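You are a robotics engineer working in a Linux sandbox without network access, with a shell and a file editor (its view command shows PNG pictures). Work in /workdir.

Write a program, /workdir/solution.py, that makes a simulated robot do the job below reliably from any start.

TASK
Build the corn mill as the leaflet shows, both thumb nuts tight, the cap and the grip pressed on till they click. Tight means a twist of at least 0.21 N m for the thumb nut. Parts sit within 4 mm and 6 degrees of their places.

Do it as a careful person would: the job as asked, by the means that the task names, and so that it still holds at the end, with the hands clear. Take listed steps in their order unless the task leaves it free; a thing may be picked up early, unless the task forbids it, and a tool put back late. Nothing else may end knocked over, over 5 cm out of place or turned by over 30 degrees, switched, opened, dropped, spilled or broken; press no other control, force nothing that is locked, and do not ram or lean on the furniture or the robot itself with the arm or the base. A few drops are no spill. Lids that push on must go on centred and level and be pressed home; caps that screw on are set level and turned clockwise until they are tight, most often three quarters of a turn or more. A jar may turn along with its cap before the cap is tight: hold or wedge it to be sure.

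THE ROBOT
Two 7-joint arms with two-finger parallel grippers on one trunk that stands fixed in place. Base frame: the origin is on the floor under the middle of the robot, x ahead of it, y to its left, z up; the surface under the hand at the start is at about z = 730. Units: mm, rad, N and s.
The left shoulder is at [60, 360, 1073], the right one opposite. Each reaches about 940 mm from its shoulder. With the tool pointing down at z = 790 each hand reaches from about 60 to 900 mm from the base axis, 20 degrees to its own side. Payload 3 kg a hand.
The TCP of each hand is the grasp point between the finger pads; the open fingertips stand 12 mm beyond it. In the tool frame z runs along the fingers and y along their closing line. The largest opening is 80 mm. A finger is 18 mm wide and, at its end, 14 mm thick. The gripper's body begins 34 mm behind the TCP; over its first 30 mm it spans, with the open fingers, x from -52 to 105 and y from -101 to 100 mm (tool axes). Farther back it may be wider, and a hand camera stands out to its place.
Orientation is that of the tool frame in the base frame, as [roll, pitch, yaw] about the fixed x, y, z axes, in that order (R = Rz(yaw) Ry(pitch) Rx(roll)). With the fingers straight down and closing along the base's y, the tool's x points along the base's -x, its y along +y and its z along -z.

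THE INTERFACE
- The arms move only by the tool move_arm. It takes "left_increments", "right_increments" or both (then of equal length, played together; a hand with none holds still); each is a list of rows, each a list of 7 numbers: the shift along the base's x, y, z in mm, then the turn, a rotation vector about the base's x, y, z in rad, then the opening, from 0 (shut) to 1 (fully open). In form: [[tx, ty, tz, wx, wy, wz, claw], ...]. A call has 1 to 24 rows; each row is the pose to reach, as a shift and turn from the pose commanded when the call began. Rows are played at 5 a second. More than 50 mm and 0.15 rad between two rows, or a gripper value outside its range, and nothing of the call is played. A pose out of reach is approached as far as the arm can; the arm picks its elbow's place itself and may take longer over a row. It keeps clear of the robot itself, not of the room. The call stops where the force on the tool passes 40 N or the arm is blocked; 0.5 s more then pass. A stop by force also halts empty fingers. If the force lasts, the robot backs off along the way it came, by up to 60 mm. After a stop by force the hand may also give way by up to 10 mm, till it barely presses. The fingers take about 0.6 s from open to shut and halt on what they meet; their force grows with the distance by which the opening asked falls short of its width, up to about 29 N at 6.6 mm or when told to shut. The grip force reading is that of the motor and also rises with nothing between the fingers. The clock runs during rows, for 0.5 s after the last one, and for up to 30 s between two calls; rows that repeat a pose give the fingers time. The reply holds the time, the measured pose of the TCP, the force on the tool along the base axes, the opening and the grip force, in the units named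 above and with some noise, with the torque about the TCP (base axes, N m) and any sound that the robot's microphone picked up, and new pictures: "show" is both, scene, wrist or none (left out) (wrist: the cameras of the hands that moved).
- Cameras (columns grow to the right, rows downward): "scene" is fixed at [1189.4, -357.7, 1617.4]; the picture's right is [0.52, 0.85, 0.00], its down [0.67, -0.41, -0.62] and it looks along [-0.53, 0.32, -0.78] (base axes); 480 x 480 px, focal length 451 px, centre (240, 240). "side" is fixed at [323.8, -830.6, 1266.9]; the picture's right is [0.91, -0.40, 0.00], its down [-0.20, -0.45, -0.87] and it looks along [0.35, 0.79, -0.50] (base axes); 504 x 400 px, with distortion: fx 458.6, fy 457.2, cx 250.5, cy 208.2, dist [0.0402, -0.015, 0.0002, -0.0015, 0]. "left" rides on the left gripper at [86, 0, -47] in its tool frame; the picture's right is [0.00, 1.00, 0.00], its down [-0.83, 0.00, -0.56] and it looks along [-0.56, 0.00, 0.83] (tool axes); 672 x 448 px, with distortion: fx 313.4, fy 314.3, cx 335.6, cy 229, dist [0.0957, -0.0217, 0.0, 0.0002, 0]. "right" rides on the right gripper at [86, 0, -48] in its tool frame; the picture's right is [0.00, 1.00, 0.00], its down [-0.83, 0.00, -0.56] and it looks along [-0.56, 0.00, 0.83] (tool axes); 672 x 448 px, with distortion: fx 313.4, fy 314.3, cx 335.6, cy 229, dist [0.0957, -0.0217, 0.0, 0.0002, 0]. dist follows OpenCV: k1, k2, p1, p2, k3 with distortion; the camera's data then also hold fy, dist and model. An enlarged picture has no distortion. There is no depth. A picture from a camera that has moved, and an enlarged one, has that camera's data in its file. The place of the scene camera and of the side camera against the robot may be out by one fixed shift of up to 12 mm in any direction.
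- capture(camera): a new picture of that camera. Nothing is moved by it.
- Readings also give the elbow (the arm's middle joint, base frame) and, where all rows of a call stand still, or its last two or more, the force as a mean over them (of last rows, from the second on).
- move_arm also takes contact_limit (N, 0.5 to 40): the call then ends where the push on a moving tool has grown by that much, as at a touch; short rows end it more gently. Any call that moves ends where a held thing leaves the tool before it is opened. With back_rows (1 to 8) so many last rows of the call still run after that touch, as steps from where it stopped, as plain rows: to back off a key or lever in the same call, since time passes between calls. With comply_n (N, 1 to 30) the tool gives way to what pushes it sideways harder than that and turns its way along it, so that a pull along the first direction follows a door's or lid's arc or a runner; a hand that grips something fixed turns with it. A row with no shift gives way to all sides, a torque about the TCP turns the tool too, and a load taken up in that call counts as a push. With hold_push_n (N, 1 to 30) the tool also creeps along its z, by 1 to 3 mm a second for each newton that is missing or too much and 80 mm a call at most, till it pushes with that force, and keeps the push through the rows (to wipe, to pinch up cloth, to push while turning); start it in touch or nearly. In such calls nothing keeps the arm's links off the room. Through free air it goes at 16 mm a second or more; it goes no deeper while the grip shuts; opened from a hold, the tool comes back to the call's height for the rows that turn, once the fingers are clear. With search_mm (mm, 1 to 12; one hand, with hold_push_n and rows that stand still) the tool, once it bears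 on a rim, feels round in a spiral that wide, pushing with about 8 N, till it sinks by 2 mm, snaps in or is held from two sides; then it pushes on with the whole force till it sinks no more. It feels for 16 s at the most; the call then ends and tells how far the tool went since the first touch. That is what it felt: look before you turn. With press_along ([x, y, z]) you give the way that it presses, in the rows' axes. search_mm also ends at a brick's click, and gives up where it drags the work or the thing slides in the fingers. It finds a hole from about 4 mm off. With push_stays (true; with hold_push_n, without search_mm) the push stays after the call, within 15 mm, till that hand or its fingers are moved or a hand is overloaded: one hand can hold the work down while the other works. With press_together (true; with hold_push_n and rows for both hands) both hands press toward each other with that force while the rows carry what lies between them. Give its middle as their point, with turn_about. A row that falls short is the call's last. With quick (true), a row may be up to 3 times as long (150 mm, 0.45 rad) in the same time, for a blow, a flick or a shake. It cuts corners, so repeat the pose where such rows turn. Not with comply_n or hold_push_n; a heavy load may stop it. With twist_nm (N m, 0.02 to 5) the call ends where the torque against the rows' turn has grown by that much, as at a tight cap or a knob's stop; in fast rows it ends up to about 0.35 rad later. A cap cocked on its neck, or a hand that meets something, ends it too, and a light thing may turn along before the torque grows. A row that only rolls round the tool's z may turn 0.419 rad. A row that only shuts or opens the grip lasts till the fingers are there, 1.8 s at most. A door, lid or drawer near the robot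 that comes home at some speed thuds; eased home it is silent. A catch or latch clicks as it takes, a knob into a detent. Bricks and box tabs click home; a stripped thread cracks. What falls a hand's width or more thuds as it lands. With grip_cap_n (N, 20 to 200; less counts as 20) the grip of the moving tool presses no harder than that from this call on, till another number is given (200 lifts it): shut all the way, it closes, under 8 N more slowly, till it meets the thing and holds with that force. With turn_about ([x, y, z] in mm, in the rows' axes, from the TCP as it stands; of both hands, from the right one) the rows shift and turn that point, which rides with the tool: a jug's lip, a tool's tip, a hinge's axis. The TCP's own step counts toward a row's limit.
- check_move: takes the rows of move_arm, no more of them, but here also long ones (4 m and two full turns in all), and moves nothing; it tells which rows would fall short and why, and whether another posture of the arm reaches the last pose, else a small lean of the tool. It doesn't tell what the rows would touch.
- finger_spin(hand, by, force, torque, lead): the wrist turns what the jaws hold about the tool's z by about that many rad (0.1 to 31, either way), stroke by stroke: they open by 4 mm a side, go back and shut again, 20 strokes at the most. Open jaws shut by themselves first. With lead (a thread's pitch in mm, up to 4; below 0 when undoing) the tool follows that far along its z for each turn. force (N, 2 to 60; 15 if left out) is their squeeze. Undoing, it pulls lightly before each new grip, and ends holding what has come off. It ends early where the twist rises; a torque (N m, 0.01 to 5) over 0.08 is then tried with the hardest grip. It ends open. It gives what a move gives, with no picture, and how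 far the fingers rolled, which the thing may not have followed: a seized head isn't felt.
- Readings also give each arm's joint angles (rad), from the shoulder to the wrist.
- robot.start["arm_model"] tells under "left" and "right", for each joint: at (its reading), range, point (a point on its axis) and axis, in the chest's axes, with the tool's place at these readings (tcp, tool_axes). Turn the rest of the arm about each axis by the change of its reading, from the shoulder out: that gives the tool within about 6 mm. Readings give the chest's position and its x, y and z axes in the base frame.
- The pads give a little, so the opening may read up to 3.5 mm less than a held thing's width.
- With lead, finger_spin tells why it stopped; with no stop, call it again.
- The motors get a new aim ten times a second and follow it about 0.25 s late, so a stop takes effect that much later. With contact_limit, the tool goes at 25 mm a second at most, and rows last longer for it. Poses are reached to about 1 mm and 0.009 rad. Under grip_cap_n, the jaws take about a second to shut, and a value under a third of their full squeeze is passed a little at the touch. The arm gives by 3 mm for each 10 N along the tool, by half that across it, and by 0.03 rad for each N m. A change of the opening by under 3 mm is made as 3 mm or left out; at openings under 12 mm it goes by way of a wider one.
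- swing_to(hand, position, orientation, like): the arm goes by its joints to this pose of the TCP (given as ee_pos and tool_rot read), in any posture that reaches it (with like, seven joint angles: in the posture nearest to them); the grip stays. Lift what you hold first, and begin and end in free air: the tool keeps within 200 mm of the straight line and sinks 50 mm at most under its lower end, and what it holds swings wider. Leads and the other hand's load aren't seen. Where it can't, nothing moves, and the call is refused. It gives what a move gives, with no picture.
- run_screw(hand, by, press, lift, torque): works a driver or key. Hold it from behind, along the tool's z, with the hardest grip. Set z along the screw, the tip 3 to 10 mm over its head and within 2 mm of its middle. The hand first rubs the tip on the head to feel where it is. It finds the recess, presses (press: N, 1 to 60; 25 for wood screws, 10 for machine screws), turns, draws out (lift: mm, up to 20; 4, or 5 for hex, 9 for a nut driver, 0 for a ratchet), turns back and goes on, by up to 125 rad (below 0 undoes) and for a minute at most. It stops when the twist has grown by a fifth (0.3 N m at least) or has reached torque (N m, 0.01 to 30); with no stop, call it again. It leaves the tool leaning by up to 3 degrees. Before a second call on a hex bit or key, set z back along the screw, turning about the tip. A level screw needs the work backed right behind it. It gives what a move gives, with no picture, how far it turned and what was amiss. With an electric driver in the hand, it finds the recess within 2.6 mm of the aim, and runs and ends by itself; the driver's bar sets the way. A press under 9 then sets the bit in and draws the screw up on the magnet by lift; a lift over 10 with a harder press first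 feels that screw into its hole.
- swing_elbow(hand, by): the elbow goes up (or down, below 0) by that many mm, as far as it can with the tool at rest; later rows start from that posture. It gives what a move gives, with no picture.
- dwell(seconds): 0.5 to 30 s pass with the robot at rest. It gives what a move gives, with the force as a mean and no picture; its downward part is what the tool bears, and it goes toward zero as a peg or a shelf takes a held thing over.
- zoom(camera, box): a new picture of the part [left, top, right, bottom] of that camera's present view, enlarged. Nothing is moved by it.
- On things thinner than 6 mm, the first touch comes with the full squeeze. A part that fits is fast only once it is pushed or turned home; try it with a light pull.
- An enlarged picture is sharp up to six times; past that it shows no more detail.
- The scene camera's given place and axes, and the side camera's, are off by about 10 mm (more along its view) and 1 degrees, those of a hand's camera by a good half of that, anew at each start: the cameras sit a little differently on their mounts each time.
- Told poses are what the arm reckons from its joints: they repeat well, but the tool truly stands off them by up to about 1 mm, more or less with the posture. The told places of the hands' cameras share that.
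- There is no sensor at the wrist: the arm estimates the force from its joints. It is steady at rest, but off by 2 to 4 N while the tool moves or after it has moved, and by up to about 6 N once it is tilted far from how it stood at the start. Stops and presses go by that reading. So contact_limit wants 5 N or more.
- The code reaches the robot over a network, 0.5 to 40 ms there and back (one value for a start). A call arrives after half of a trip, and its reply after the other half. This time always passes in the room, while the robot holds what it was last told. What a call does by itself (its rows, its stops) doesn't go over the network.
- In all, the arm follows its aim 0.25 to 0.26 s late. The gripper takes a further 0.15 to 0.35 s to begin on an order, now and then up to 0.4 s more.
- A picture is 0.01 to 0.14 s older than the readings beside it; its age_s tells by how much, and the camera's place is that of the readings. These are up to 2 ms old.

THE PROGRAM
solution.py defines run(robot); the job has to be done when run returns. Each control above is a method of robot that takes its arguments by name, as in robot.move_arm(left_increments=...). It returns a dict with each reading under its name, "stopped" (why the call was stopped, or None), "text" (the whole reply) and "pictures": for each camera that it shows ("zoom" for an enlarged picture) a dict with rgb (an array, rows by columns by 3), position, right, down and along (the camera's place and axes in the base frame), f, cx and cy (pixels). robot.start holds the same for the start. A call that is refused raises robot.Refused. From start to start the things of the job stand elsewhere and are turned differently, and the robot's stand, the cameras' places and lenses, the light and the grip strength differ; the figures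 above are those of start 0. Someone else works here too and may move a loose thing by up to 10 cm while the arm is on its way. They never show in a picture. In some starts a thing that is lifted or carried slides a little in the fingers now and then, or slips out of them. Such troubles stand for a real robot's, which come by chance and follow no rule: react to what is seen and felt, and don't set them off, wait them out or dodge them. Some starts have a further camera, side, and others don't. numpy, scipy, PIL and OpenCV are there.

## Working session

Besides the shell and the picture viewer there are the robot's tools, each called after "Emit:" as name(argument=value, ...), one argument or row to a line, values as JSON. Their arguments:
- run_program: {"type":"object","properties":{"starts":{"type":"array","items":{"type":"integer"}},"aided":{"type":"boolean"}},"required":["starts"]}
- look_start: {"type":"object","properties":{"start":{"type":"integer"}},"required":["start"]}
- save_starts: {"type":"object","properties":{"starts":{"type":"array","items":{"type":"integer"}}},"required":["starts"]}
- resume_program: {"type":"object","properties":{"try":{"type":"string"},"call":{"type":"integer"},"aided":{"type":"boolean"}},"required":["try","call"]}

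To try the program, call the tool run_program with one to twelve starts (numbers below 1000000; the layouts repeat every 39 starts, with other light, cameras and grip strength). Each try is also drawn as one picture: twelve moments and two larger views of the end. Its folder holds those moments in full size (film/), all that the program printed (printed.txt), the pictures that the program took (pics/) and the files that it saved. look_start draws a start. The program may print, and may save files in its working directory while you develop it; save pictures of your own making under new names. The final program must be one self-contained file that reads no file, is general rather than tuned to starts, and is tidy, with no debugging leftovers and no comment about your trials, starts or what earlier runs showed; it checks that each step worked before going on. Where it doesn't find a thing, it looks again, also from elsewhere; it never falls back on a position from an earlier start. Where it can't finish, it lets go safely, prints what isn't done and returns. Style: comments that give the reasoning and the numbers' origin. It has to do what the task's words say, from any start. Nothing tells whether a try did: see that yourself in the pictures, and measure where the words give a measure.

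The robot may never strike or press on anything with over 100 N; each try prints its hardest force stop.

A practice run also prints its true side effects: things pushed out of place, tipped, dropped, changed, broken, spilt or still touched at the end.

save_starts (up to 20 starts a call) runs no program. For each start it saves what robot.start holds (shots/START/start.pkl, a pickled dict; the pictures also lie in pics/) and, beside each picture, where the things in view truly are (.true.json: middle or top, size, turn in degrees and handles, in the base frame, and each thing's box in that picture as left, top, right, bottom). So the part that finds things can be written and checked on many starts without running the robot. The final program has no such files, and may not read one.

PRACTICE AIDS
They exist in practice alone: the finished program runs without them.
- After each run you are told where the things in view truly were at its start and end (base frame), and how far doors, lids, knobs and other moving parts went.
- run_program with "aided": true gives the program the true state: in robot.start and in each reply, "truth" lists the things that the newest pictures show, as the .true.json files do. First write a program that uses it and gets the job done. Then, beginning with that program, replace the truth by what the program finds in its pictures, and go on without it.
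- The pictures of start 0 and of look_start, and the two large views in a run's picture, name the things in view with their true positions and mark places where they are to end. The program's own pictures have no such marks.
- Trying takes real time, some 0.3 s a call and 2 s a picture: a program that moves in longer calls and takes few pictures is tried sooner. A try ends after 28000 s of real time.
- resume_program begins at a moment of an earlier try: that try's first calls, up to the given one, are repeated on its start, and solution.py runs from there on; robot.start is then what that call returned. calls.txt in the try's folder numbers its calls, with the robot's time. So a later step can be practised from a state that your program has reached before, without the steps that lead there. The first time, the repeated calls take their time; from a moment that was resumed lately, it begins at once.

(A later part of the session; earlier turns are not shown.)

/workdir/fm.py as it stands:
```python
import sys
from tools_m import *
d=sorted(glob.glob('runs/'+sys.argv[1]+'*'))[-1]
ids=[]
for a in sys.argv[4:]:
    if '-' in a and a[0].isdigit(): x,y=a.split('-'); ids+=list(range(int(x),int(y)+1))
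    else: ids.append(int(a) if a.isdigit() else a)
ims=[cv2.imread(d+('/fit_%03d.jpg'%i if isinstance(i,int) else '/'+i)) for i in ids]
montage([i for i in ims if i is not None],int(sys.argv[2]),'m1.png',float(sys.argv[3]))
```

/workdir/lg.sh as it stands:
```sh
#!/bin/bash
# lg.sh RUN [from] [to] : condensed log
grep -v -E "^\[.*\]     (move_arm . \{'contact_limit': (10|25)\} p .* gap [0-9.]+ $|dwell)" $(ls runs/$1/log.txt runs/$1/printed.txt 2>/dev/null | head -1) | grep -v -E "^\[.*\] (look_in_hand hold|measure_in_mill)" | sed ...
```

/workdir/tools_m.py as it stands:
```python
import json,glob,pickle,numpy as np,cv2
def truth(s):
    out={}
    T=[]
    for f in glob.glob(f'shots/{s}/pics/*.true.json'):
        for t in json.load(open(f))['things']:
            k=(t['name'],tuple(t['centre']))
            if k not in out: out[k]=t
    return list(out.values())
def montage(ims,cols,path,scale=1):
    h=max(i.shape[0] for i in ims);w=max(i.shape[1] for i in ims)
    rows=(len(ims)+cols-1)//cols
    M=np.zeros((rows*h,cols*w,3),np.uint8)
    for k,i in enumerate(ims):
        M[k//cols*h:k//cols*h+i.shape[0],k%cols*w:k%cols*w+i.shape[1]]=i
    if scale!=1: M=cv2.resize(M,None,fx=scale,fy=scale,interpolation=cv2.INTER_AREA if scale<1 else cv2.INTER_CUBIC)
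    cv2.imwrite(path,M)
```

Emit:
run_program(
  starts=[14,21,34,29,3,16,11,33],
)

```text
start 14: the program ran to its end; ended at 671 s after 288 calls; force stops 0; side effects: none; picture: runs/030_start14/film.png
truly, at the start (base frame, mm): mill base middle [700.0, 25.0, 823.0], turned -90.0 degrees; masa pan middle [650.0, 270.0, 759.0], turned -90.0 degrees; bed stone middle [820.0, 245.0, 763.0], turned -90.0 degrees; runner stone middle [802.0, 433.0, 763.0], turned -91.0 degrees; corn hopper middle [643.0, -363.0, 767.0], turned -97.0 degrees; feed shaft middle [690.0, 410.0, 812.0], turned -90.0 degrees; mill bridge middle [835.0, 25.0, 755.0], turned -90.0 degrees; red nylon bush middle [508.0, 391.0, 739.0], turned 65.0 degrees; mill crank middle [844.0, -357.0, 762.0], turned 60.0 degrees; thumb nut middle [774.0, -153.0, 750.0], turned 58.0 degrees; thumb nut middle [563.0, -190.0, 750.0], turned -103.0 degrees; black shaft cap middle [719.0, -172.0, 751.0], turned 58.0 degrees; wooden grip middle [707.0, -257.0, 763.0], turned -143.0 degrees; cream prep board middle [720.0, 25.0, 749.0], turned -90.0 degrees
truly, at the end (base frame, mm): mill base middle [699.0, 25.0, 823.0], turned -90.0 degrees; masa pan middle [699.0, 25.0, 778.0], turned -120.0 degrees; bed stone middle [699.0, 25.0, 803.0], turned -122.0 degrees; runner stone middle [698.0, 25.0, 825.0], turned -103.0 degrees; corn hopper middle [698.0, 25.0, 851.0], turned -36.0 degrees; feed shaft middle [698.0, 26.0, 864.0], turned -111.0 degrees; mill bridge middle [698.0, 26.0, 887.0], turned -90.0 degrees; red nylon bush middle [508.0, 391.0, 739.0], turned 65.0 degrees; mill crank middle [844.0, -357.0, 762.0], turned 60.0 degrees; thumb nut middle [700.0, -83.0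, 900.0], turned -14.0 degrees; thumb nut middle [698.0, 133.0, 900.0], turned -92.0 degrees; black shaft cap middle [719.0, -172.0, 751.0], turned 58.0 degrees; wooden grip middle [707.0, -257.0, 763.0], turned -143.0 degrees; dial middle [640.0, -660.0, 948.0], turned to 0.0 degrees (shut 0.0, open 355.0); kitchen timer middle [640.0, -660.0, 917.0], turned -100.0 degrees
truly, parts that move: dial turns from 0 (shut) to 355 (open) degrees: 0 at the start, 0 to 0 on the way, 0 at the end
211 the right arm falls short
TIME LIMIT

start 21: the simulator could not run this start; take another

start 34: the program ran to its end; ended at 843 s after 410 calls; force stops 0; side effects: none; picture: runs/030_start34/film.png
truly, at the start (base frame, mm): mill base middle [700.0, 25.0, 823.0], turned -90.0 degrees; masa pan middle [565.0, 280.0, 759.0], turned -168.0 degrees; bed stone middle [820.0, 245.0, 763.0], turned -90.0 degrees; runner stone middle [862.0, 398.0, 763.0], turned -78.0 degrees; corn hopper middle [651.0, -218.0, 767.0], turned 75.0 degrees; feed shaft middle [690.0, 410.0, 812.0], turned -90.0 degrees; mill bridge middle [835.0, 25.0, 755.0], turned -90.0 degrees; red nylon bush middle [594.0, 436.0, 751.0], turned 112.0 degrees; mill crank middle [664.0, -416.0, 763.0], turned 152.0 degrees; thumb nut middle [779.0, -155.0, 750.0], turned 136.0 degrees; thumb nut middle [899.0, -307.0, 743.0], turned -48.0 degrees; black shaft cap middle [835.0, -175.0, 751.0], turned -90.0 degrees; wooden grip middle [552.0, -108.0, 763.0], turned 71.0 degrees; cream prep board middle [720.0, 25.0, 749.0], turned -90.0 degrees
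truly, at the end (base frame, mm): mill base middle [700.0, 25.0, 823.0], turned -90.0 degrees; masa pan middle [700.0, 25.0, 778.0], turned 144.0 degrees; bed stone middle [701.0, 25.0, 803.0], turned -124.0 degrees; runner stone middle [701.0, 24.0, 825.0], turned -169.0 degrees; corn hopper middle [701.0, 24.0, 851.0], turned 92.0 degrees; feed shaft middle [700.0, 25.0, 864.0], turned -137.0 degrees; mill bridge middle [850.0, 25.0, 755.0], turned -96.0 degrees; red nylon bush middle [594.0, 436.0, 751.0], turned 112.0 degrees; mill crank middle [664.0, -416.0, 763.0], turned 152.0 degrees; thumb nut middle [472.0, -225.0, 738.0], turned -18.0 degrees; thumb nut middle [899.0, -307.0, 743.0], turned -48.0 degrees; black shaft cap middle [835.0, -175.0, 751.0], turned -90.0 degrees; wooden grip middle [552.0, -108.0, 763.0], turned 71.0 degrees; cream prep board middle [720.0, 25.0, 749.0], turned -90.0 degrees
truly, parts that move: dial turns from 0 (shut) to 355 (open) degrees: 0 at the start, 0 to 0 on the way, 0 at the end
58 the bridge slipped out of the fingers
196 there is no way to take the bridge
226 there is no way to take the bridge
256 there is no way to take the bridge
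288 there is no way to take the bridge
318 there is no way to take the bridge
348 there is no way to take the bridge
380 there is no way to take the bridge
410 there is no way to take the bridge
410 given up after 8 tries
TIME LIMIT

start 29: the simulator could not run this start; take another

start 3: the program ran to its end; ended at 645 s after 310 calls; force stops 0; side effects: none; picture: runs/030_start3/film.png
truly, at the start (base frame, mm): mill base middle [600.0, -25.0, 823.0], turned -90.0 degrees; masa pan middle [550.0, 220.0, 759.0], turned -90.0 degrees; bed stone middle [720.0, 195.0, 763.0], turned -90.0 degrees; runner stone middle [774.0, 420.0, 762.0], turned 139.0 degrees; corn hopper middle [546.0, -281.0, 767.0], turned 83.0 degrees; feed shaft middle [590.0, 360.0, 812.0], turned -90.0 degrees; mill bridge middle [735.0, -25.0, 755.0], turned -90.0 degrees; red nylon bush middle [510.0, 386.0, 751.0], turned 2.0 degrees; mill crank middle [545.0, -427.0, 762.0], turned -179.0 degrees; thumb nut middle [731.0, -179.0, 750.0], turned -76.0 degrees; thumb nut middle [652.0, -459.0, 750.0], turned -94.0 degrees; black shaft cap middle [691.0, 26.0, 751.0], turned 18.0 degrees; wooden grip middle [753.0, -330.0, 763.0], turned 31.0 degrees; cream prep board middle [620.0, -25.0, 749.0], turned -90.0 degrees
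truly, at the end (base frame, mm): mill base middle [600.0, -26.0, 823.0], turned -91.0 degrees; masa pan middle [599.0, -26.0, 778.0], turned -117.0 degrees; bed stone middle [599.0, -26.0, 803.0], turned -123.0 degrees; runner stone middle [600.0, -26.0, 825.0], turned -2.0 degrees; corn hopper middle [601.0, -25.0, 851.0], turned 123.0 degrees; feed shaft middle [600.0, -26.0, 864.0], turned -134.0 degrees; mill bridge middle [601.0, -25.0, 887.0], turned -91.0 degrees; red nylon bush middle [510.0, 386.0, 751.0], turned 2.0 degrees; mill crank middle [545.0, -428.0, 762.0], turned -179.0 degrees; thumb nut middle [598.0, -134.0, 900.0], turned -13.0 degrees; thumb nut middle [601.0, 82.0, 900.0], turned -30.0 degrees; black shaft cap middle [691.0, 26.0, 751.0], turned 18.0 degrees; wooden grip middle [753.0, -330.0, 763.0], turned 31.0 degrees; cream prep board middle [620.0, -25.0, 749.0], turned -90.0 degrees; mill leaflet middle [934.0, 32.0, 863.0], turned -87.0 degrees
truly, parts that move: dial turns from 0 (shut) to 355 (open) degrees: 0 at the start, 0 to 0 on the way, 0 at the end
236 the nut2 is not on its place
TIME LIMIT

start 16: the program ran to its end; ended at 721 s after 367 calls; force stops 1, the hardest at 40 N; side effects: mill cap is still touched; picture: runs/030_start16/film.png
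truly, at the start (base frame, mm): mill base middle [650.0, -25.0, 823.0], turned -90.0 degrees; masa pan middle [528.0, 226.0, 759.0], turned 111.0 degrees; bed stone middle [770.0, 195.0, 763.0], turned -90.0 degrees; runner stone middle [783.0, 400.0, 763.0], turned -19.0 degrees; corn hopper middle [525.0, -253.0, 767.0], turned -64.0 degrees; feed shaft middle [640.0, 360.0, 812.0], turned -90.0 degrees; mill bridge middle [785.0, -25.0, 755.0], turned -90.0 degrees; red nylon bush middle [586.0, 374.0, 751.0], turned 20.0 degrees; mill crank middle [731.0, -345.0, 762.0], turned -84.0 degrees; thumb nut middle [710.0, -215.0, 750.0], turned -90.0 degrees; thumb nut middle [705.0, -402.0, 750.0], turned -94.0 degrees; black shaft cap middle [785.0, -225.0, 751.0], turned -90.0 degrees; wooden grip middle [869.0, -304.0, 742.0], turned 87.0 degrees; cream prep board middle [670.0, -25.0, 749.0], turned -90.0 degrees
truly, at the end (base frame, mm): mill base middle [649.0, -25.0, 823.0], turned -91.0 degrees; masa pan middle [649.0, -25.0, 778.0], turned 93.0 degrees; bed stone middle [649.0, -25.0, 803.0], turned -120.0 degrees; runner stone middle [650.0, -26.0, 825.0], turned -109.0 degrees; corn hopper middle [650.0, -25.0, 851.0], turned -19.0 degrees; feed shaft middle [650.0, -24.0, 864.0], turned -116.0 degrees; mill bridge middle [649.0, -24.0, 887.0], turned -90.0 degrees; red nylon bush middle [650.0, -23.0, 892.0], turned -50.0 degrees; mill crank middle [621.0, -23.0, 922.0], turned -89.0 degrees; thumb nut middle [648.0, -133.0, 900.0], turned -158.0 degrees; thumb nut middle [650.0, 83.0, 900.0], turned -37.0 degrees; black shaft cap middle [651.0, -22.0, 933.0], turned -59.0 degrees; wooden grip middle [869.0, -304.0, 742.0], turned 87.0 degrees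; cream prep board middle [670.0, -25.0, 749.0], turned -90.0 degrees; mill leaflet middle [964.0, 52.0, 863.0], turned -87.0 degrees
truly, parts that move: kitchen scale tare button slides from 0 (shut) to 2 (open) mm: -0 at the start, -0 to -0 on the way, -0 at the end
213 stopped in row 9 (right hand): the force on the tool passed its limit 
TIME LIMIT

start 11: the program ran to its end; ended at 681 s after 334 calls; force stops 0; side effects: mill bridge is still touched; mill bush is still touched; picture: runs/030_start11/film.png
truly, at the start (base frame, mm): mill base middle [650.0, 75.0, 823.0], turned -90.0 degrees; masa pan middle [502.0, 311.0, 759.0], turned -101.0 degrees; bed stone middle [770.0, 295.0, 763.0], turned -90.0 degrees; runner stone middle [853.0, 498.0, 761.0], turned 16.0 degrees; corn hopper middle [486.0, -100.0, 764.0], turned 13.0 degrees; feed shaft middle [640.0, 460.0, 812.0], turned -90.0 degrees; mill bridge middle [785.0, 75.0, 755.0], turned -90.0 degrees; red nylon bush middle [489.0, 488.0, 741.0], turned -120.0 degrees; mill crank middle [705.0, -333.0, 762.0], turned 116.0 degrees; thumb nut middle [722.0, -84.0, 750.0], turned -45.0 degrees; thumb nut middle [827.0, -249.0, 750.0], turned -19.0 degrees; black shaft cap middle [792.0, -102.0, 751.0], turned 96.0 degrees; wooden grip middle [726.0, -154.0, 763.0], turned -34.0 degrees; cream prep board middle [670.0, 75.0, 749.0], turned -90.0 degrees
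truly, at the end (base frame, mm): mill base middle [650.0, 75.0, 823.0], turned -90.0 degrees; masa pan middle [651.0, 75.0, 778.0], turned -161.0 degrees; bed stone middle [650.0, 75.0, 803.0], turned -137.0 degrees; runner stone middle [651.0, 75.0, 825.0], turned -57.0 degrees; corn hopper middle [652.0, 75.0, 851.0], turned 52.0 degrees; feed shaft middle [650.0, 75.0, 865.0], turned -123.0 degrees; mill bridge middle [650.0, 74.0, 887.0], turned -90.0 degrees; red nylon bush middle [649.0, 75.0, 893.0], turned 150.0 degrees; mill crank middle [705.0, -333.0, 762.0], turned 116.0 degrees; thumb nut middle [650.0, -33.0, 900.0], turned -138.0 degrees; thumb nut middle [651.0, 183.0, 900.0], turned 2.0 degrees; black shaft cap middle [792.0, -102.0, 751.0], turned 96.0 degrees; wooden grip middle [726.0, -154.0, 763.0], turned -34.0 degrees; cream prep board middle [670.0, 75.0, 749.0], turned -90.0 degrees; dial middle [590.0, -610.0, 948.0], turned to 0.0 degrees (shut 0.0, open 355.0); kitchen timer middle [590.0, -610.0, 917.0], turned -100.0 degrees
truly, parts that move: dial turns from 0 (shut) to 355 (open) degrees: 0 at the start, 0 to 0 on the way, 0 at the end
207 the right arm falls short
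234 the right arm falls short
TIME LIMIT

start 33: the program did not end by itself; ended at 571 s after 306 calls; force stops 0; side effects: none; picture: runs/030_start33/film.png
truly, at the start (base frame, mm): mill base middle [581.0, -15.0, 823.0], turned -78.0 degrees; masa pan middle [550.0, 220.0, 759.0], turned -90.0 degrees; bed stone middle [720.0, 195.0, 763.0], turned -90.0 degrees; runner stone middle [798.0, 350.0, 762.0], turned -23.0 degrees; corn hopper middle [519.0, -248.0, 767.0], turned 3.0 degrees; feed shaft middle [590.0, 360.0, 812.0], turned -90.0 degrees; mill bridge middle [735.0, -25.0, 755.0], turned -90.0 degrees; red nylon bush middle [475.0, 383.0, 751.0], turned 117.0 degrees; mill crank middle [721.0, -386.0, 762.0], turned 159.0 degrees; thumb nut middle [683.0, -229.0, 750.0], turned 43.0 degrees; thumb nut middle [546.0, -438.0, 750.0], turned -95.0 degrees; black shaft cap middle [621.0, -238.0, 751.0], turned -96.0 degrees; wooden grip middle [648.0, -383.0, 763.0], turned -137.0 degrees; cream prep board middle [620.0, -25.0, 749.0], turned -90.0 degrees; mill leaflet middle [947.0, 19.0, 863.0], turned -102.0 degrees
truly, at the end (base frame, mm): mill base middle [581.0, -15.0, 823.0], turned -78.0 degrees; masa pan middle [550.0, 220.0, 759.0], turned -90.0 degrees; bed stone middle [720.0, 195.0, 763.0], turned -90.0 degrees; runner stone middle [798.0, 350.0, 762.0], turned -23.0 degrees; corn hopper middle [519.0, -248.0, 767.0], turned 3.0 degrees; feed shaft middle [590.0, 360.0, 812.0], turned -90.0 degrees; mill bridge middle [735.0, -25.0, 755.0], turned -90.0 degrees; mill crank middle [721.0, -386.0, 762.0], turned 159.0 degrees; thumb nut middle [683.0, -229.0, 750.0], turned 43.0 degrees; thumb nut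 middle [546.0, -438.0, 750.0], turned -95.0 degrees; black shaft cap middle [621.0, -238.0, 751.0], turned -96.0 degrees; wooden grip middle [648.0, -383.0, 763.0], turned -137.0 degrees; cream prep board middle [620.0, -25.0, 749.0], turned -90.0 degrees; mill leaflet middle [947.0, 19.0, 863.0], turned -102.0 degrees; kitchen scale middle [800.0, -720.0, 909.0], turned -86.0 degrees
40 the base is not where it was
82 the base is not where it was
128 the base is not where it was
174 the base is not where it was
225 the base is not where it was
270 the base is not where it was
```

```bash
cd /workdir; for s in 14 34 3 16 11 33; do grep -m1 find_front runs/030_start$s/log.txt; tail -1 runs/030_start$s/log.txt | cut -c1-100; done; free -m; nproc; ps aux --sort=-rss | head -5 | cut -c1-160; cat runs/030_start33/printed.txt | tail -5;  W=200 ./lg.sh 030_start33 1 30 | grep -v "find [a-z12]* q.*t0" 
```

```text
[ 51 213s] find_front heading -90.1 10.4s
[288 2702s] end 13:46:48
[ 51 215s] find_front heading -90.2 9.3s
[410 2706s] end 13:47:38
[ 51 219s] find_front heading -90.0 9.4s
[310 2748s] end 13:47:34
[ 56 217s] find_front heading -89.9 9.3s
[367 2700s] end 13:47:28
[ 51 218s] find_front heading -90.0 9.4s
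[334 2714s] end 13:47:40
[302 1017s] find shaft q0.70 [590. 360. 813.] t1 2.4s
               total        used        free      shared  buff/cache   available
Mem:            3984         361        3323          13         527        3623
Swap:              0           0           0
2
USER       PID %CPU %MEM    VSZ   RSS TTY      STAT START   TIME COMMAND
root         1  0.3  0.3  66192 13988 ?        S<Ll Dec23   3:29 /process_api --firecracker-init --addr 0.0.0.0:2024 --max-ws-buffer-size 32768 --block-local-co
agent    28008  0.0  0.1   7112  4184 ?        R    13:50   0:00 ps aux --sort=-rss
agent      444  0.0  0.0   6100  3308 ?        Ss   Dec23   0:00 bash /dev/fd/3
82 the base is not where it was
128 the base is not where it was
174 the base is not where it was
225 the base is not where it was
270 the base is not where it was
[29 73s] first_look [3.96 1.38 -5.79] [-0.21 0.31 -0.28] [1.64 -2.27 2.12] [-0.13 0.29 0.24]
[29 84s] find runner q0.71 [797. 349. 761.] t12
[38 179s] swing_elbow l {'hand': 'left', 'by': 150} p [584.9 -14.5 954.7] F [-2.2, 1.8, -1.3] gap 79.9 left hand out of reach, approached as far as the arm can: row 1
[40 183s] fit 1 calibrate_on_base base at [584.3 -14.6 742. ] tilt 0.0 d=[-0.57 0.1 -0. ] r=[-0. 0. -0.9] q 0.47 
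[40 183s] TROUBLE in calibrate_on_base the base is not where it was
[40 183s] Trouble: the base is not where it was
[71 256s] first_look [3.22 2. -5.66] [-0.2 0.37 -0.25] [1.47 -2.7 2.59] [-0.14 0.3 0.21]
[71 260s] find runner q0.76 [797. 349. 761.] t12
```

```bash
cd /workdir && W=200 ./lg.sh 030_start33 1 3 | cut -c1-120; grep -E "find base|calibrate_on_base base" runs/030_start33/log.txt | cut -c1-130 | head -6; python fm.py 030_start33 2 0.9 1 2; echo; grep -v "fit " runs/030_start14/log.txt | sed -E 's/ +/ /g' | awk '{print}' | cut -c1-130 | sed -n '/pick nut1/,$p' | grep -v "plan \|find " | head -50
```

```text
[29 71s] find base q0.43 [585. -15. 823.] t0
[29 73s] first_look [3.96 1.38 -5.79] [-0.21 0.31 -0.28] [1.64 -2.27 2.12] [-0.13 0.29 0.24]
[29 78s] find bridge q0.71 [736. -26. 753.] t0
[ 29  71s] find base q0.43 [585. -15. 823.] t0 7.5s
[ 40 183s]   fit 1 calibrate_on_base base at [584.3 -14.6 742. ] tilt 0.0 d=[-0.57  0.1  -0.  ] r=[-0.   0.  -0.9] q 0.47 
[ 71 255s] find base q0.41 [576. -18. 823.] t0 2.7s
[ 82 328s]   fit 2 calibrate_on_base base at [577.2 -17.4 742. ] tilt 0.0 d=[ 0.73  0.33 -0.  ] r=[ 0. -0. -1.] q 0.48 
[116 401s] find base q0.48 [579. -18. 825.] t0 3.9s
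[128 476s]   fit 3 calibrate_on_base base at [579.1 -16.8 742. ] tilt 0.0 d=[ 0.26  0.89 -0.  ] r=[ 0.  -0.  -1.2] q 0.58 

[156 584s] ==== pick nut1 right cost 1.11 pick [ 561. -191. 760.] yaw 15 lean 12 place [699. 133. 916.] yaw 53 lean 12
[160 597s] move_arm r {'contact_limit': 10} p [ 560.6 -191.4 759.1] F [-0.5, 0.3, 0.8] M [0.02, -0.08, 0.02] gap 50.8 
[162 607s] move_arm r {'contact_limit': 25} p [ 560.8 -191.4 794. ] F [-0.4, -1.0, -1.3] M [0.09, -0.13, -0.28] gap 28.3 
[164 615s] look_in_hand hold [ 1.88 0.51 16.88] [-0.21 -0. -0.98] 1.5s
[170 629s] move_arm r {'contact_limit': 7.0} p [700.2 131.1 921.1] F [-1.6, 0.9, -0.5] M [-0.12, -0.37, -0.04] gap 28.3 stopped in
[170 629s] lower foot h 162.4 off [0.55 0.3 ] 10.0s
[171 630s] look_in_hand hold [ 2.04 0.45 16.79] [-0.23 -0. -0.97] 1.7s
[173 637s] look_in_hand hold [ 2.18 0.51 16.62] [-0.23 -0. -0.97] 1.8s
[178 650s] move_arm r {'contact_limit': 7.0} p [700.2 131.7 920.6] F [0.0, -2.0, 1.2] M [0.1, -0.12, -0.07] gap 28.3 stopped in ro
[178 650s] lower foot h 162.2 off [0.75 0.85] 9.7s
[179 652s] look_in_hand hold [ 2.57 0.67 16.55] [-0.27 -0. -0.96] 2.1s
[180 685s] move_arm r {'hold_push_n': 10, 'search_mm': 3, 'press_along': [0, 0, -1]} p [699.3 130.7 915.5] F [0.1, -0.7, 2.2] M [-
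[183 691s] measure_in_mill nut1 h 158.0 (home 150) 1.2s
[184 693s] move_arm r {} p [698.9 129.9 971.3] F [0.1, -1.1, -0.6] M [0.17, -0.04, -0.01] gap 50.0 right hand out of reach, approa
[185 694s] move_arm r {} p [697.1 130. 951.4] F [-1.3, -0.1, -0.7] M [-0.06, -0.11, 0.0] gap 50.0 right hand out of reach, approac
[186 697s] move_arm r {'contact_limit': 7.0} p [698.3 131.8 915.8] F [-0.8, -0.1, 0.0] M [-0.04, -0.05, -0.08] gap 50.0 
[209 1004s] measure_in_mill nut1 h 150.3 (home 150) 2.4s
[210 1823s] finger_spin r {'hand': 'right', 'by': 2, 'force': 60, 'torque': 0.32, 'lead': 1.25} p [698.3 132.6 906.9] F [-0.6, 0.5
[210 1828s] ==== pick nut2 right cost 1.34 pick [ 773. -153. 758.] yaw 90 lean 0 place [702. -84. 915.] yaw 48 lean 0
[211 1831s] move_arm r {} p [697. 130.9 940.6] F [-0.9, -0.3, -0.4] M [0.03, -0.12, -0.03] gap 51.1 right hand out of reach, appro
[211 1831s] Trouble: the right arm falls short
[214 1840s] swing_to r {'hand': 'right'} p [ 579.1 -375.1 1080.2] F [-1.9, -0.4, -0.6] M [0.01, -0.19, -0.09] gap 51.1 
[215 1841s] ==== take_stock nut2
[242 1916s] follow_mill q 0.64 [698.3 24.63 741.91] 14.9s
[242 1921s] ==== pick nut2 right cost 1.53 pick [ 773. -153. 758.] yaw 120 lean 0 place [699. -83. 915.] yaw 76 lean 0
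[246 1955s] move_arm r {'contact_limit': 10} p [ 772.8 -154.9 759.5] F [-2.0, -0.4, -0.2] M [0.1, -0.28, -0.01] gap 51.1 
[250 1967s] move_arm r {'contact_limit': 25} p [ 773.3 -154.7 793. ] F [-1.1, -0.8, -0.9] M [0.05, -0.09, -0.19] gap 28.3 
[252 1973s] look_in_hand hold [-0.07 0.77 16.61] [-0.01 -0. -1. ] 1.4s
[258 1987s] move_arm r {'contact_limit': 7.0} p [699.9 -84.5 916.2] F [-0.6, -1.0, -0.1] M [0.0, -0.05, -0.07] gap 28.3 stopped in
[258 1987s] lower foot h 157.1 off [0.09 0.33] 10.3s
[261 1994s] measure_in_mill nut2 h 157.1 (home 150) 2.0s
[264 2431s] move_arm r {'contact_limit': 7.0} p [699.9 -83.4 916. ] F [-1.2, -1.4, -0.1] M [0.14, -0.15, -0.17] gap 50.4 
[285 2609s] measure_in_mill nut2 h 149.6 (home 150) 1.6s
[286 2696s] finger_spin r {'hand': 'right', 'by': 2, 'force': 60, 'torque': 0.32, 'lead': 1.25} p [699.7 -83. 908.9] F [-1.7, -0.2
[286 2697s] ==== pick bush left cost 1.17 pick [509. 391. 754.] yaw 8 lean 0 place [698. 24. 905.] yaw -83 lean 0
[288 2702s] swing_to r {'hand': 'right'} p [ 579.4 -374.8 1080.6] F [-1.5, -0.3, -0.2] M [0.0, -0.11, -0.11] gap 42.7 
[288 2702s] end 13:46:48
```

View /workdir/m1.png

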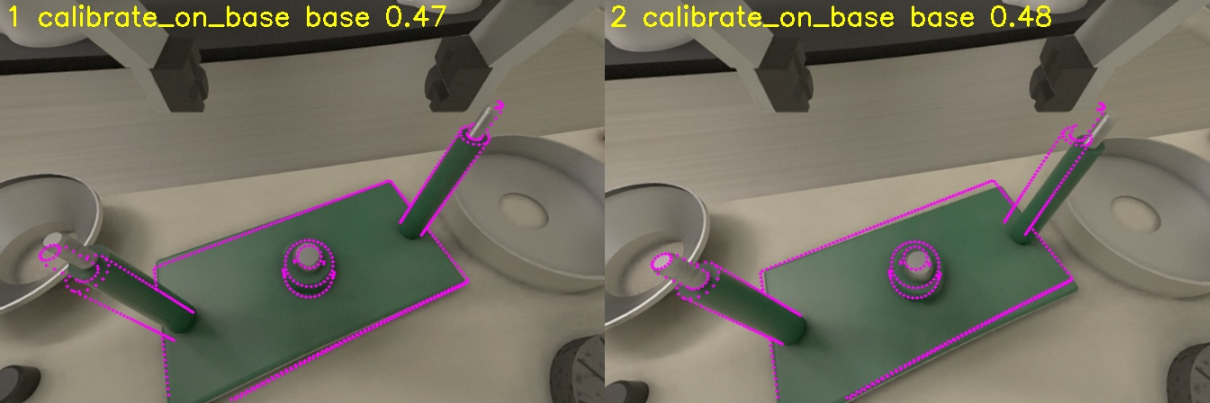

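```bash
cd /workdir
f(){ W=${4:-200} ./lg.sh $1 1 999 | grep -B$3 -A1 -m1 "$2" | grep -v "plan \|^\[[0-9]* [0-9]*s\] find "; echo; }; f 030_start16 "Trouble: stopped" 7; awk '$1>=206 && $1<=213' runs/030_start16/moves.log | cut -c1-230; echo; f 030_start3 "Trouble: the nut2" 9; f 030_start34 "Trouble: the bridge slipped" 6 260; awk '$1>=55 && $1<=58' runs/030_start34/moves.log | cut -c1-230; grep -A0 "falls short" runs/030_start11/log.txt | head -2;  awk '$1>=205 && $1<=207 || $1>=233 && $1<=234' runs/030_start11/moves.log | cut -c1-200
```

```text
[184 605s] fit 53 look_at_mill post at [650.9 84.7 741.8] tilt 0.1 d=[0.08 0.56 -0.02] r=[0.1 0. -0. ] q 0.80 
[187 615s] move_arm r {'contact_limit': 7.0} p [649.8 82.6 915.8] F [1.0, -1.1, 0.6] gap 27.6 stopped in row 1 (right hand): TOUCH
[187 615s] lower foot h 157.6 off [-0.22 0.12]
[190 621s] fit 54 measure_in_mill nut at [650.1 83.6 900.1] tilt 0.9 d=[-0.64 -1.01 2.29] r=[-0.5 0.7 0. ] q 0.85 
[192 624s] swing_elbow r {'hand': 'right', 'by': 150} p [650.1 83.9 972.1] F [-0.5, 0.2, 0.1] gap 49.6 right hand out of reach, approached as far as the arm can: row 1
[194 627s] move_arm r {'contact_limit': 7.0} p [650.7 83.5 916.5] F [0.1, 0.3, 1.0] gap 49.6 
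[213 843s] move_arm r {} p [650.5 83.9 909.1] F [1.8, -0.3, -0.7] gap 27.6 stops so far: 1, the hardest at 40 N | stopped in row 9 (right hand): the force on the tool passed its limit at 40 N (the rea
[213 843s] Trouble: stopped in row 9 (right hand): the force on the tool passed its limit at 40 N (the readings are from after the stop); the commanded pose is now the measured one
[214 846s] move_arm r {} p [650.5 83.9 909.1] F [0.5, 0.2, -0.5] gap 49.6 stops so far: 1, the hardest at 40 N

206 move_arm r rows 13 last [-0.   -0.   -0.9   0.    0.    4.5   0.46] | p [650.3, 84.0, 911.6] rot [3.14, -0.007, 0.536] q [0.319, 0.819, 0.457, 1.339, -0.38, 1.065, -2.843] elbow [315.9, -237.0, 1235.0] F [-0.4, 1.2, 2.0] gap 3
207 move_arm r rows 12 last [-0.  -0.  -0.  -0.  -0.  -4.5  0. ] | p [650.3, 83.5, 910.8] rot [3.138, -0.003, 2.318] q [0.862, 0.789, -0.304, 1.34, 0.251, 1.047, 1.34] elbow [260.9, -163.9, 1240.0] F [-0.5, -0.2, 1.3] gap 28.0 t 3
208 move_arm r rows 13 last [-0.   -0.   -0.9   0.    0.    4.5   0.46] | p [651.2, 83.1, 911.5] rot [-3.137, -0.004, 0.538] q [0.305, 0.826, 0.476, 1.333, -0.389, 1.07, -2.847] elbow [317.9, -239.1, 1234.0] F [0.5, -0.5, -0.7] ga
209 move_arm r rows 12 last [-0.  -0.  -0.  -0.  -0.  -4.5  0. ] | p [650.4, 83.7, 910.8] rot [3.14, -0.003, 2.314] q [0.85, 0.787, -0.286, 1.34, 0.237, 1.045, 1.353] elbow [262.1, -164.8, 1240.1] F [0.9, -0.9, -1.3] gap 27.8 t 35
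210 move_arm r rows 13 last [-0.   -0.   -0.9   0.    0.    4.5   0.46] | p [650.9, 84.2, 909.9] rot [-3.138, -0.005, 0.532] q [0.314, 0.824, 0.464, 1.335, -0.382, 1.065, -2.841] elbow [317.2, -238.1, 1233.1] F [0.5, 0.4, 0.6] gap
211 move_arm r rows 12 last [-0.  -0.  -0.  -0.  -0.  -4.5  0. ] | p [650.3, 84.1, 909.0] rot [3.138, -0.005, 2.332] q [0.855, 0.789, -0.291, 1.342, 0.244, 1.044, 1.332] elbow [262.0, -164.0, 1240.0] F [2.4, 0.2, 1.1] gap 27.8 t 3
212 move_arm r rows 13 last [-0.   -0.   -0.9   0.    0.    4.5   0.46] | p [650.9, 83.4, 909.0] rot [-3.141, -0.005, 0.539] q [0.3, 0.829, 0.483, 1.335, -0.403, 1.068, -2.838] elbow [317.9, -240.1, 1232.0] F [1.6, -0.5, 0.1] gap 
213 move_arm r rows 12 last [-0.  -0.  -0.  -0.  -0.  -4.5  0. ] | p [650.5, 83.9, 909.1] rot [3.14, 0.002, -1.868] q [0.597, 0.77, 0.065, 1.342, -0.051, 1.031, -0.604] elbow [288.1, -198.9, 1242.9] F [1.8, -0.3, -0.7] gap 27.6 t 

[220 1828s] ==== pick nut2 right cost 1.22 pick [733. -180. 760.] yaw -23 lean 12 place [601. -133. 916.] yaw 71 lean 12
[222 1834s] fit 54 refit nut at [730.7 -179.5 742.7] tilt 1.0 d=[-1.28 0.4 0.01] r=[0.2 1. 0. ] q 0.85 
[228 1865s] fit 55 look_in_hand nut at [558.1 -119.5 918.3] tilt 1.3 d=[-0.22 -1.2 -1.06] r=[-0.7 1.1 0.4] q 0.95 
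[229 1866s] fit 56 look_at_mill base at [600.2 -25.1 741.5] tilt 0.0 d=[-0.38 0.34 0.07] r=[-0. -0. -0.1] q 0.73 
[230 1868s] fit 57 look_at_mill post at [599.9 -133.1 741.8] tilt 0.0 d=[-0.33 -0.06 0.32] r=[-0. 0. -0.] q 0.96 
[233 1878s] move_arm r {'contact_limit': 7.0} p [599.9 -131.4 918.3] F [0.8, 1.2, 0.5] gap 27.6 stopped in row 1 (right hand): TOUCH
[233 1878s] lower foot h 158.1 off [-0.03 -0.01]
[236 1886s] fit 58 measure_in_mill nut at [599.3 -134.8 901.6] tilt 1.7 d=[-0.55 -1.68 4.13] r=[-1.7 0.2 -0. ] q 0.84 
[236 1886s] Trouble: the nut2 is not on its place
[239 1894s] ==== take_stock nut2

[51 234s] plan_room bridge bridge left cost 6.82 pick [835. 44. 769.] yaw -90 lean 13 place [437. 45. 748.] yaw -90 lean 0
[51 234s] ==== pick bridge left cost 6.82 pick [835. 44. 769.] yaw -90 lean 13 place [437. 45. 748.] yaw -90 lean 0
[55 256s] fit 3 refit bridge at [837.2 23. 747.8] tilt 5.7 d=[0.94 -0.96 -3.22] r=[-0.4 -5.7 -0.1] q 0.93 
[55 256s] fit 4 refit bridge at [836. 24.1 749.3] tilt 0.1 d=[-0.67 1.05 1.56] r=[0.5 -0. 0.1] q 0.83 
[58 273s] move_arm l {'contact_limit': 25} p [834.1 43.3 790.3] F [-1.4, -0.7, 0.9] gap 0.0 stopped in row 1 (left hand): the held thing left the tool; the commanded pose is now the measured one
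[58 273s] Trouble: the bridge slipped out of the fingers
[62 281s] ==== take_stock bridge

56 move_arm l rows 4 last [ 20.31  -0.31 -91.76  -0.     0.    -0.     0.68] | p [834.2, 43.6, 767.0] rot [2.913, 0.0, 1.566] q [0.307, 1.431, 0.271, 0.588, -0.421, 0.942, -1.04] elbow [362.1, 240.8, 1037.8] F [0.8, -0.7, 1.0] gap
57 move_arm l rows 1 last [0. 0. 0. 0. 0. 0. 0.] | p [834.4, 43.8, 767.4] rot [2.915, 0.0, 1.568] q [0.307, 1.431, 0.271, 0.586, -0.419, 0.946, -1.04] elbow [362.1, 240.8, 1037.8] F [1.3, -0.9, 1.8] gap 32.6 t 128.6
58 move_arm l rows 1 last [ 0.  0. 35.  0. -0. -0.  0.] | p [834.1, 43.3, 790.3] rot [2.909, 0.0, 1.567] q [0.29, 1.339, 0.272, 0.702, -0.428, 0.923, -1.023] elbow [365.8, 246.0, 1068.0] F [-1.4, -0.7, 0.9] gap 0.0 t 129.9
[207 966s] Trouble: the right arm falls short
--
206 finger_spin r rows 1 last [9 9 9 9 9 9 9] | p [650.5, 183.2, 908.7] rot [3.141, -0.002, -2.831] q [0.747, 1.145, -0.01, 0.668, 0.01, 1.328, 0.431] elbow [297.1, -142.0, 1128.0] F [-0.5, 1.3, -3.3]
207 move_arm r rows 19 last [  71.07 -268.05  -93.69    0.     -0.      1.55    0.63] | p [648.9, 182.0, 963.1] rot [3.14, 0.0, -2.831] q [0.747, 1.225, -0.014, 0.384, 0.014, 1.532, 0.431] elbow [298.
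234 move_arm r rows 10 last [  0.1  270.53  30.4   -0.11   0.23  -0.9    0.64] | p [669.6, 21.3, 1055.9] rot [3.119, -0.309, -3.026] q [0.527, 1.04, -0.054, 0.445, 0.192, 1.932, 0.426] elbow [334.1, -
```

```bash
cd /workdir && ls && wc -l src/*.py
```

```text
__pycache__
ba.py
build.sh
cal.pkl
cal8.pkl
dev.py
ed.py
fm.py
geo.py
geo2.py
lg.sh
m1.png
mont.py
pics
prof
runs
shots
solution.py
src
src_v1
start0
t1.py
t10.py
t11.py
t12.py
t13.py
t14.py
t2.py
t3.py
t4.py
t5.py
t6.py
t7.py
t8.py
t9.py
tfind.py
tmodel.py
tools_m.py
tplan.log
tplan.py
tplan2.log
x_elbow.py
x_hand.py
x_model.py
x_nut.py
x_q.py
x_top.py
xlib.py
z_debug.py
    95 src/a_head.py
   161 src/b_shapes.py
    61 src/c_parts.py
   153 src/d_view.py
   146 src/e_fit.py
   191 src/f_arm.py
   268 src/g_world.py
   222 src/h_plan.py
   687 src/i_build.py
  1984 total
```

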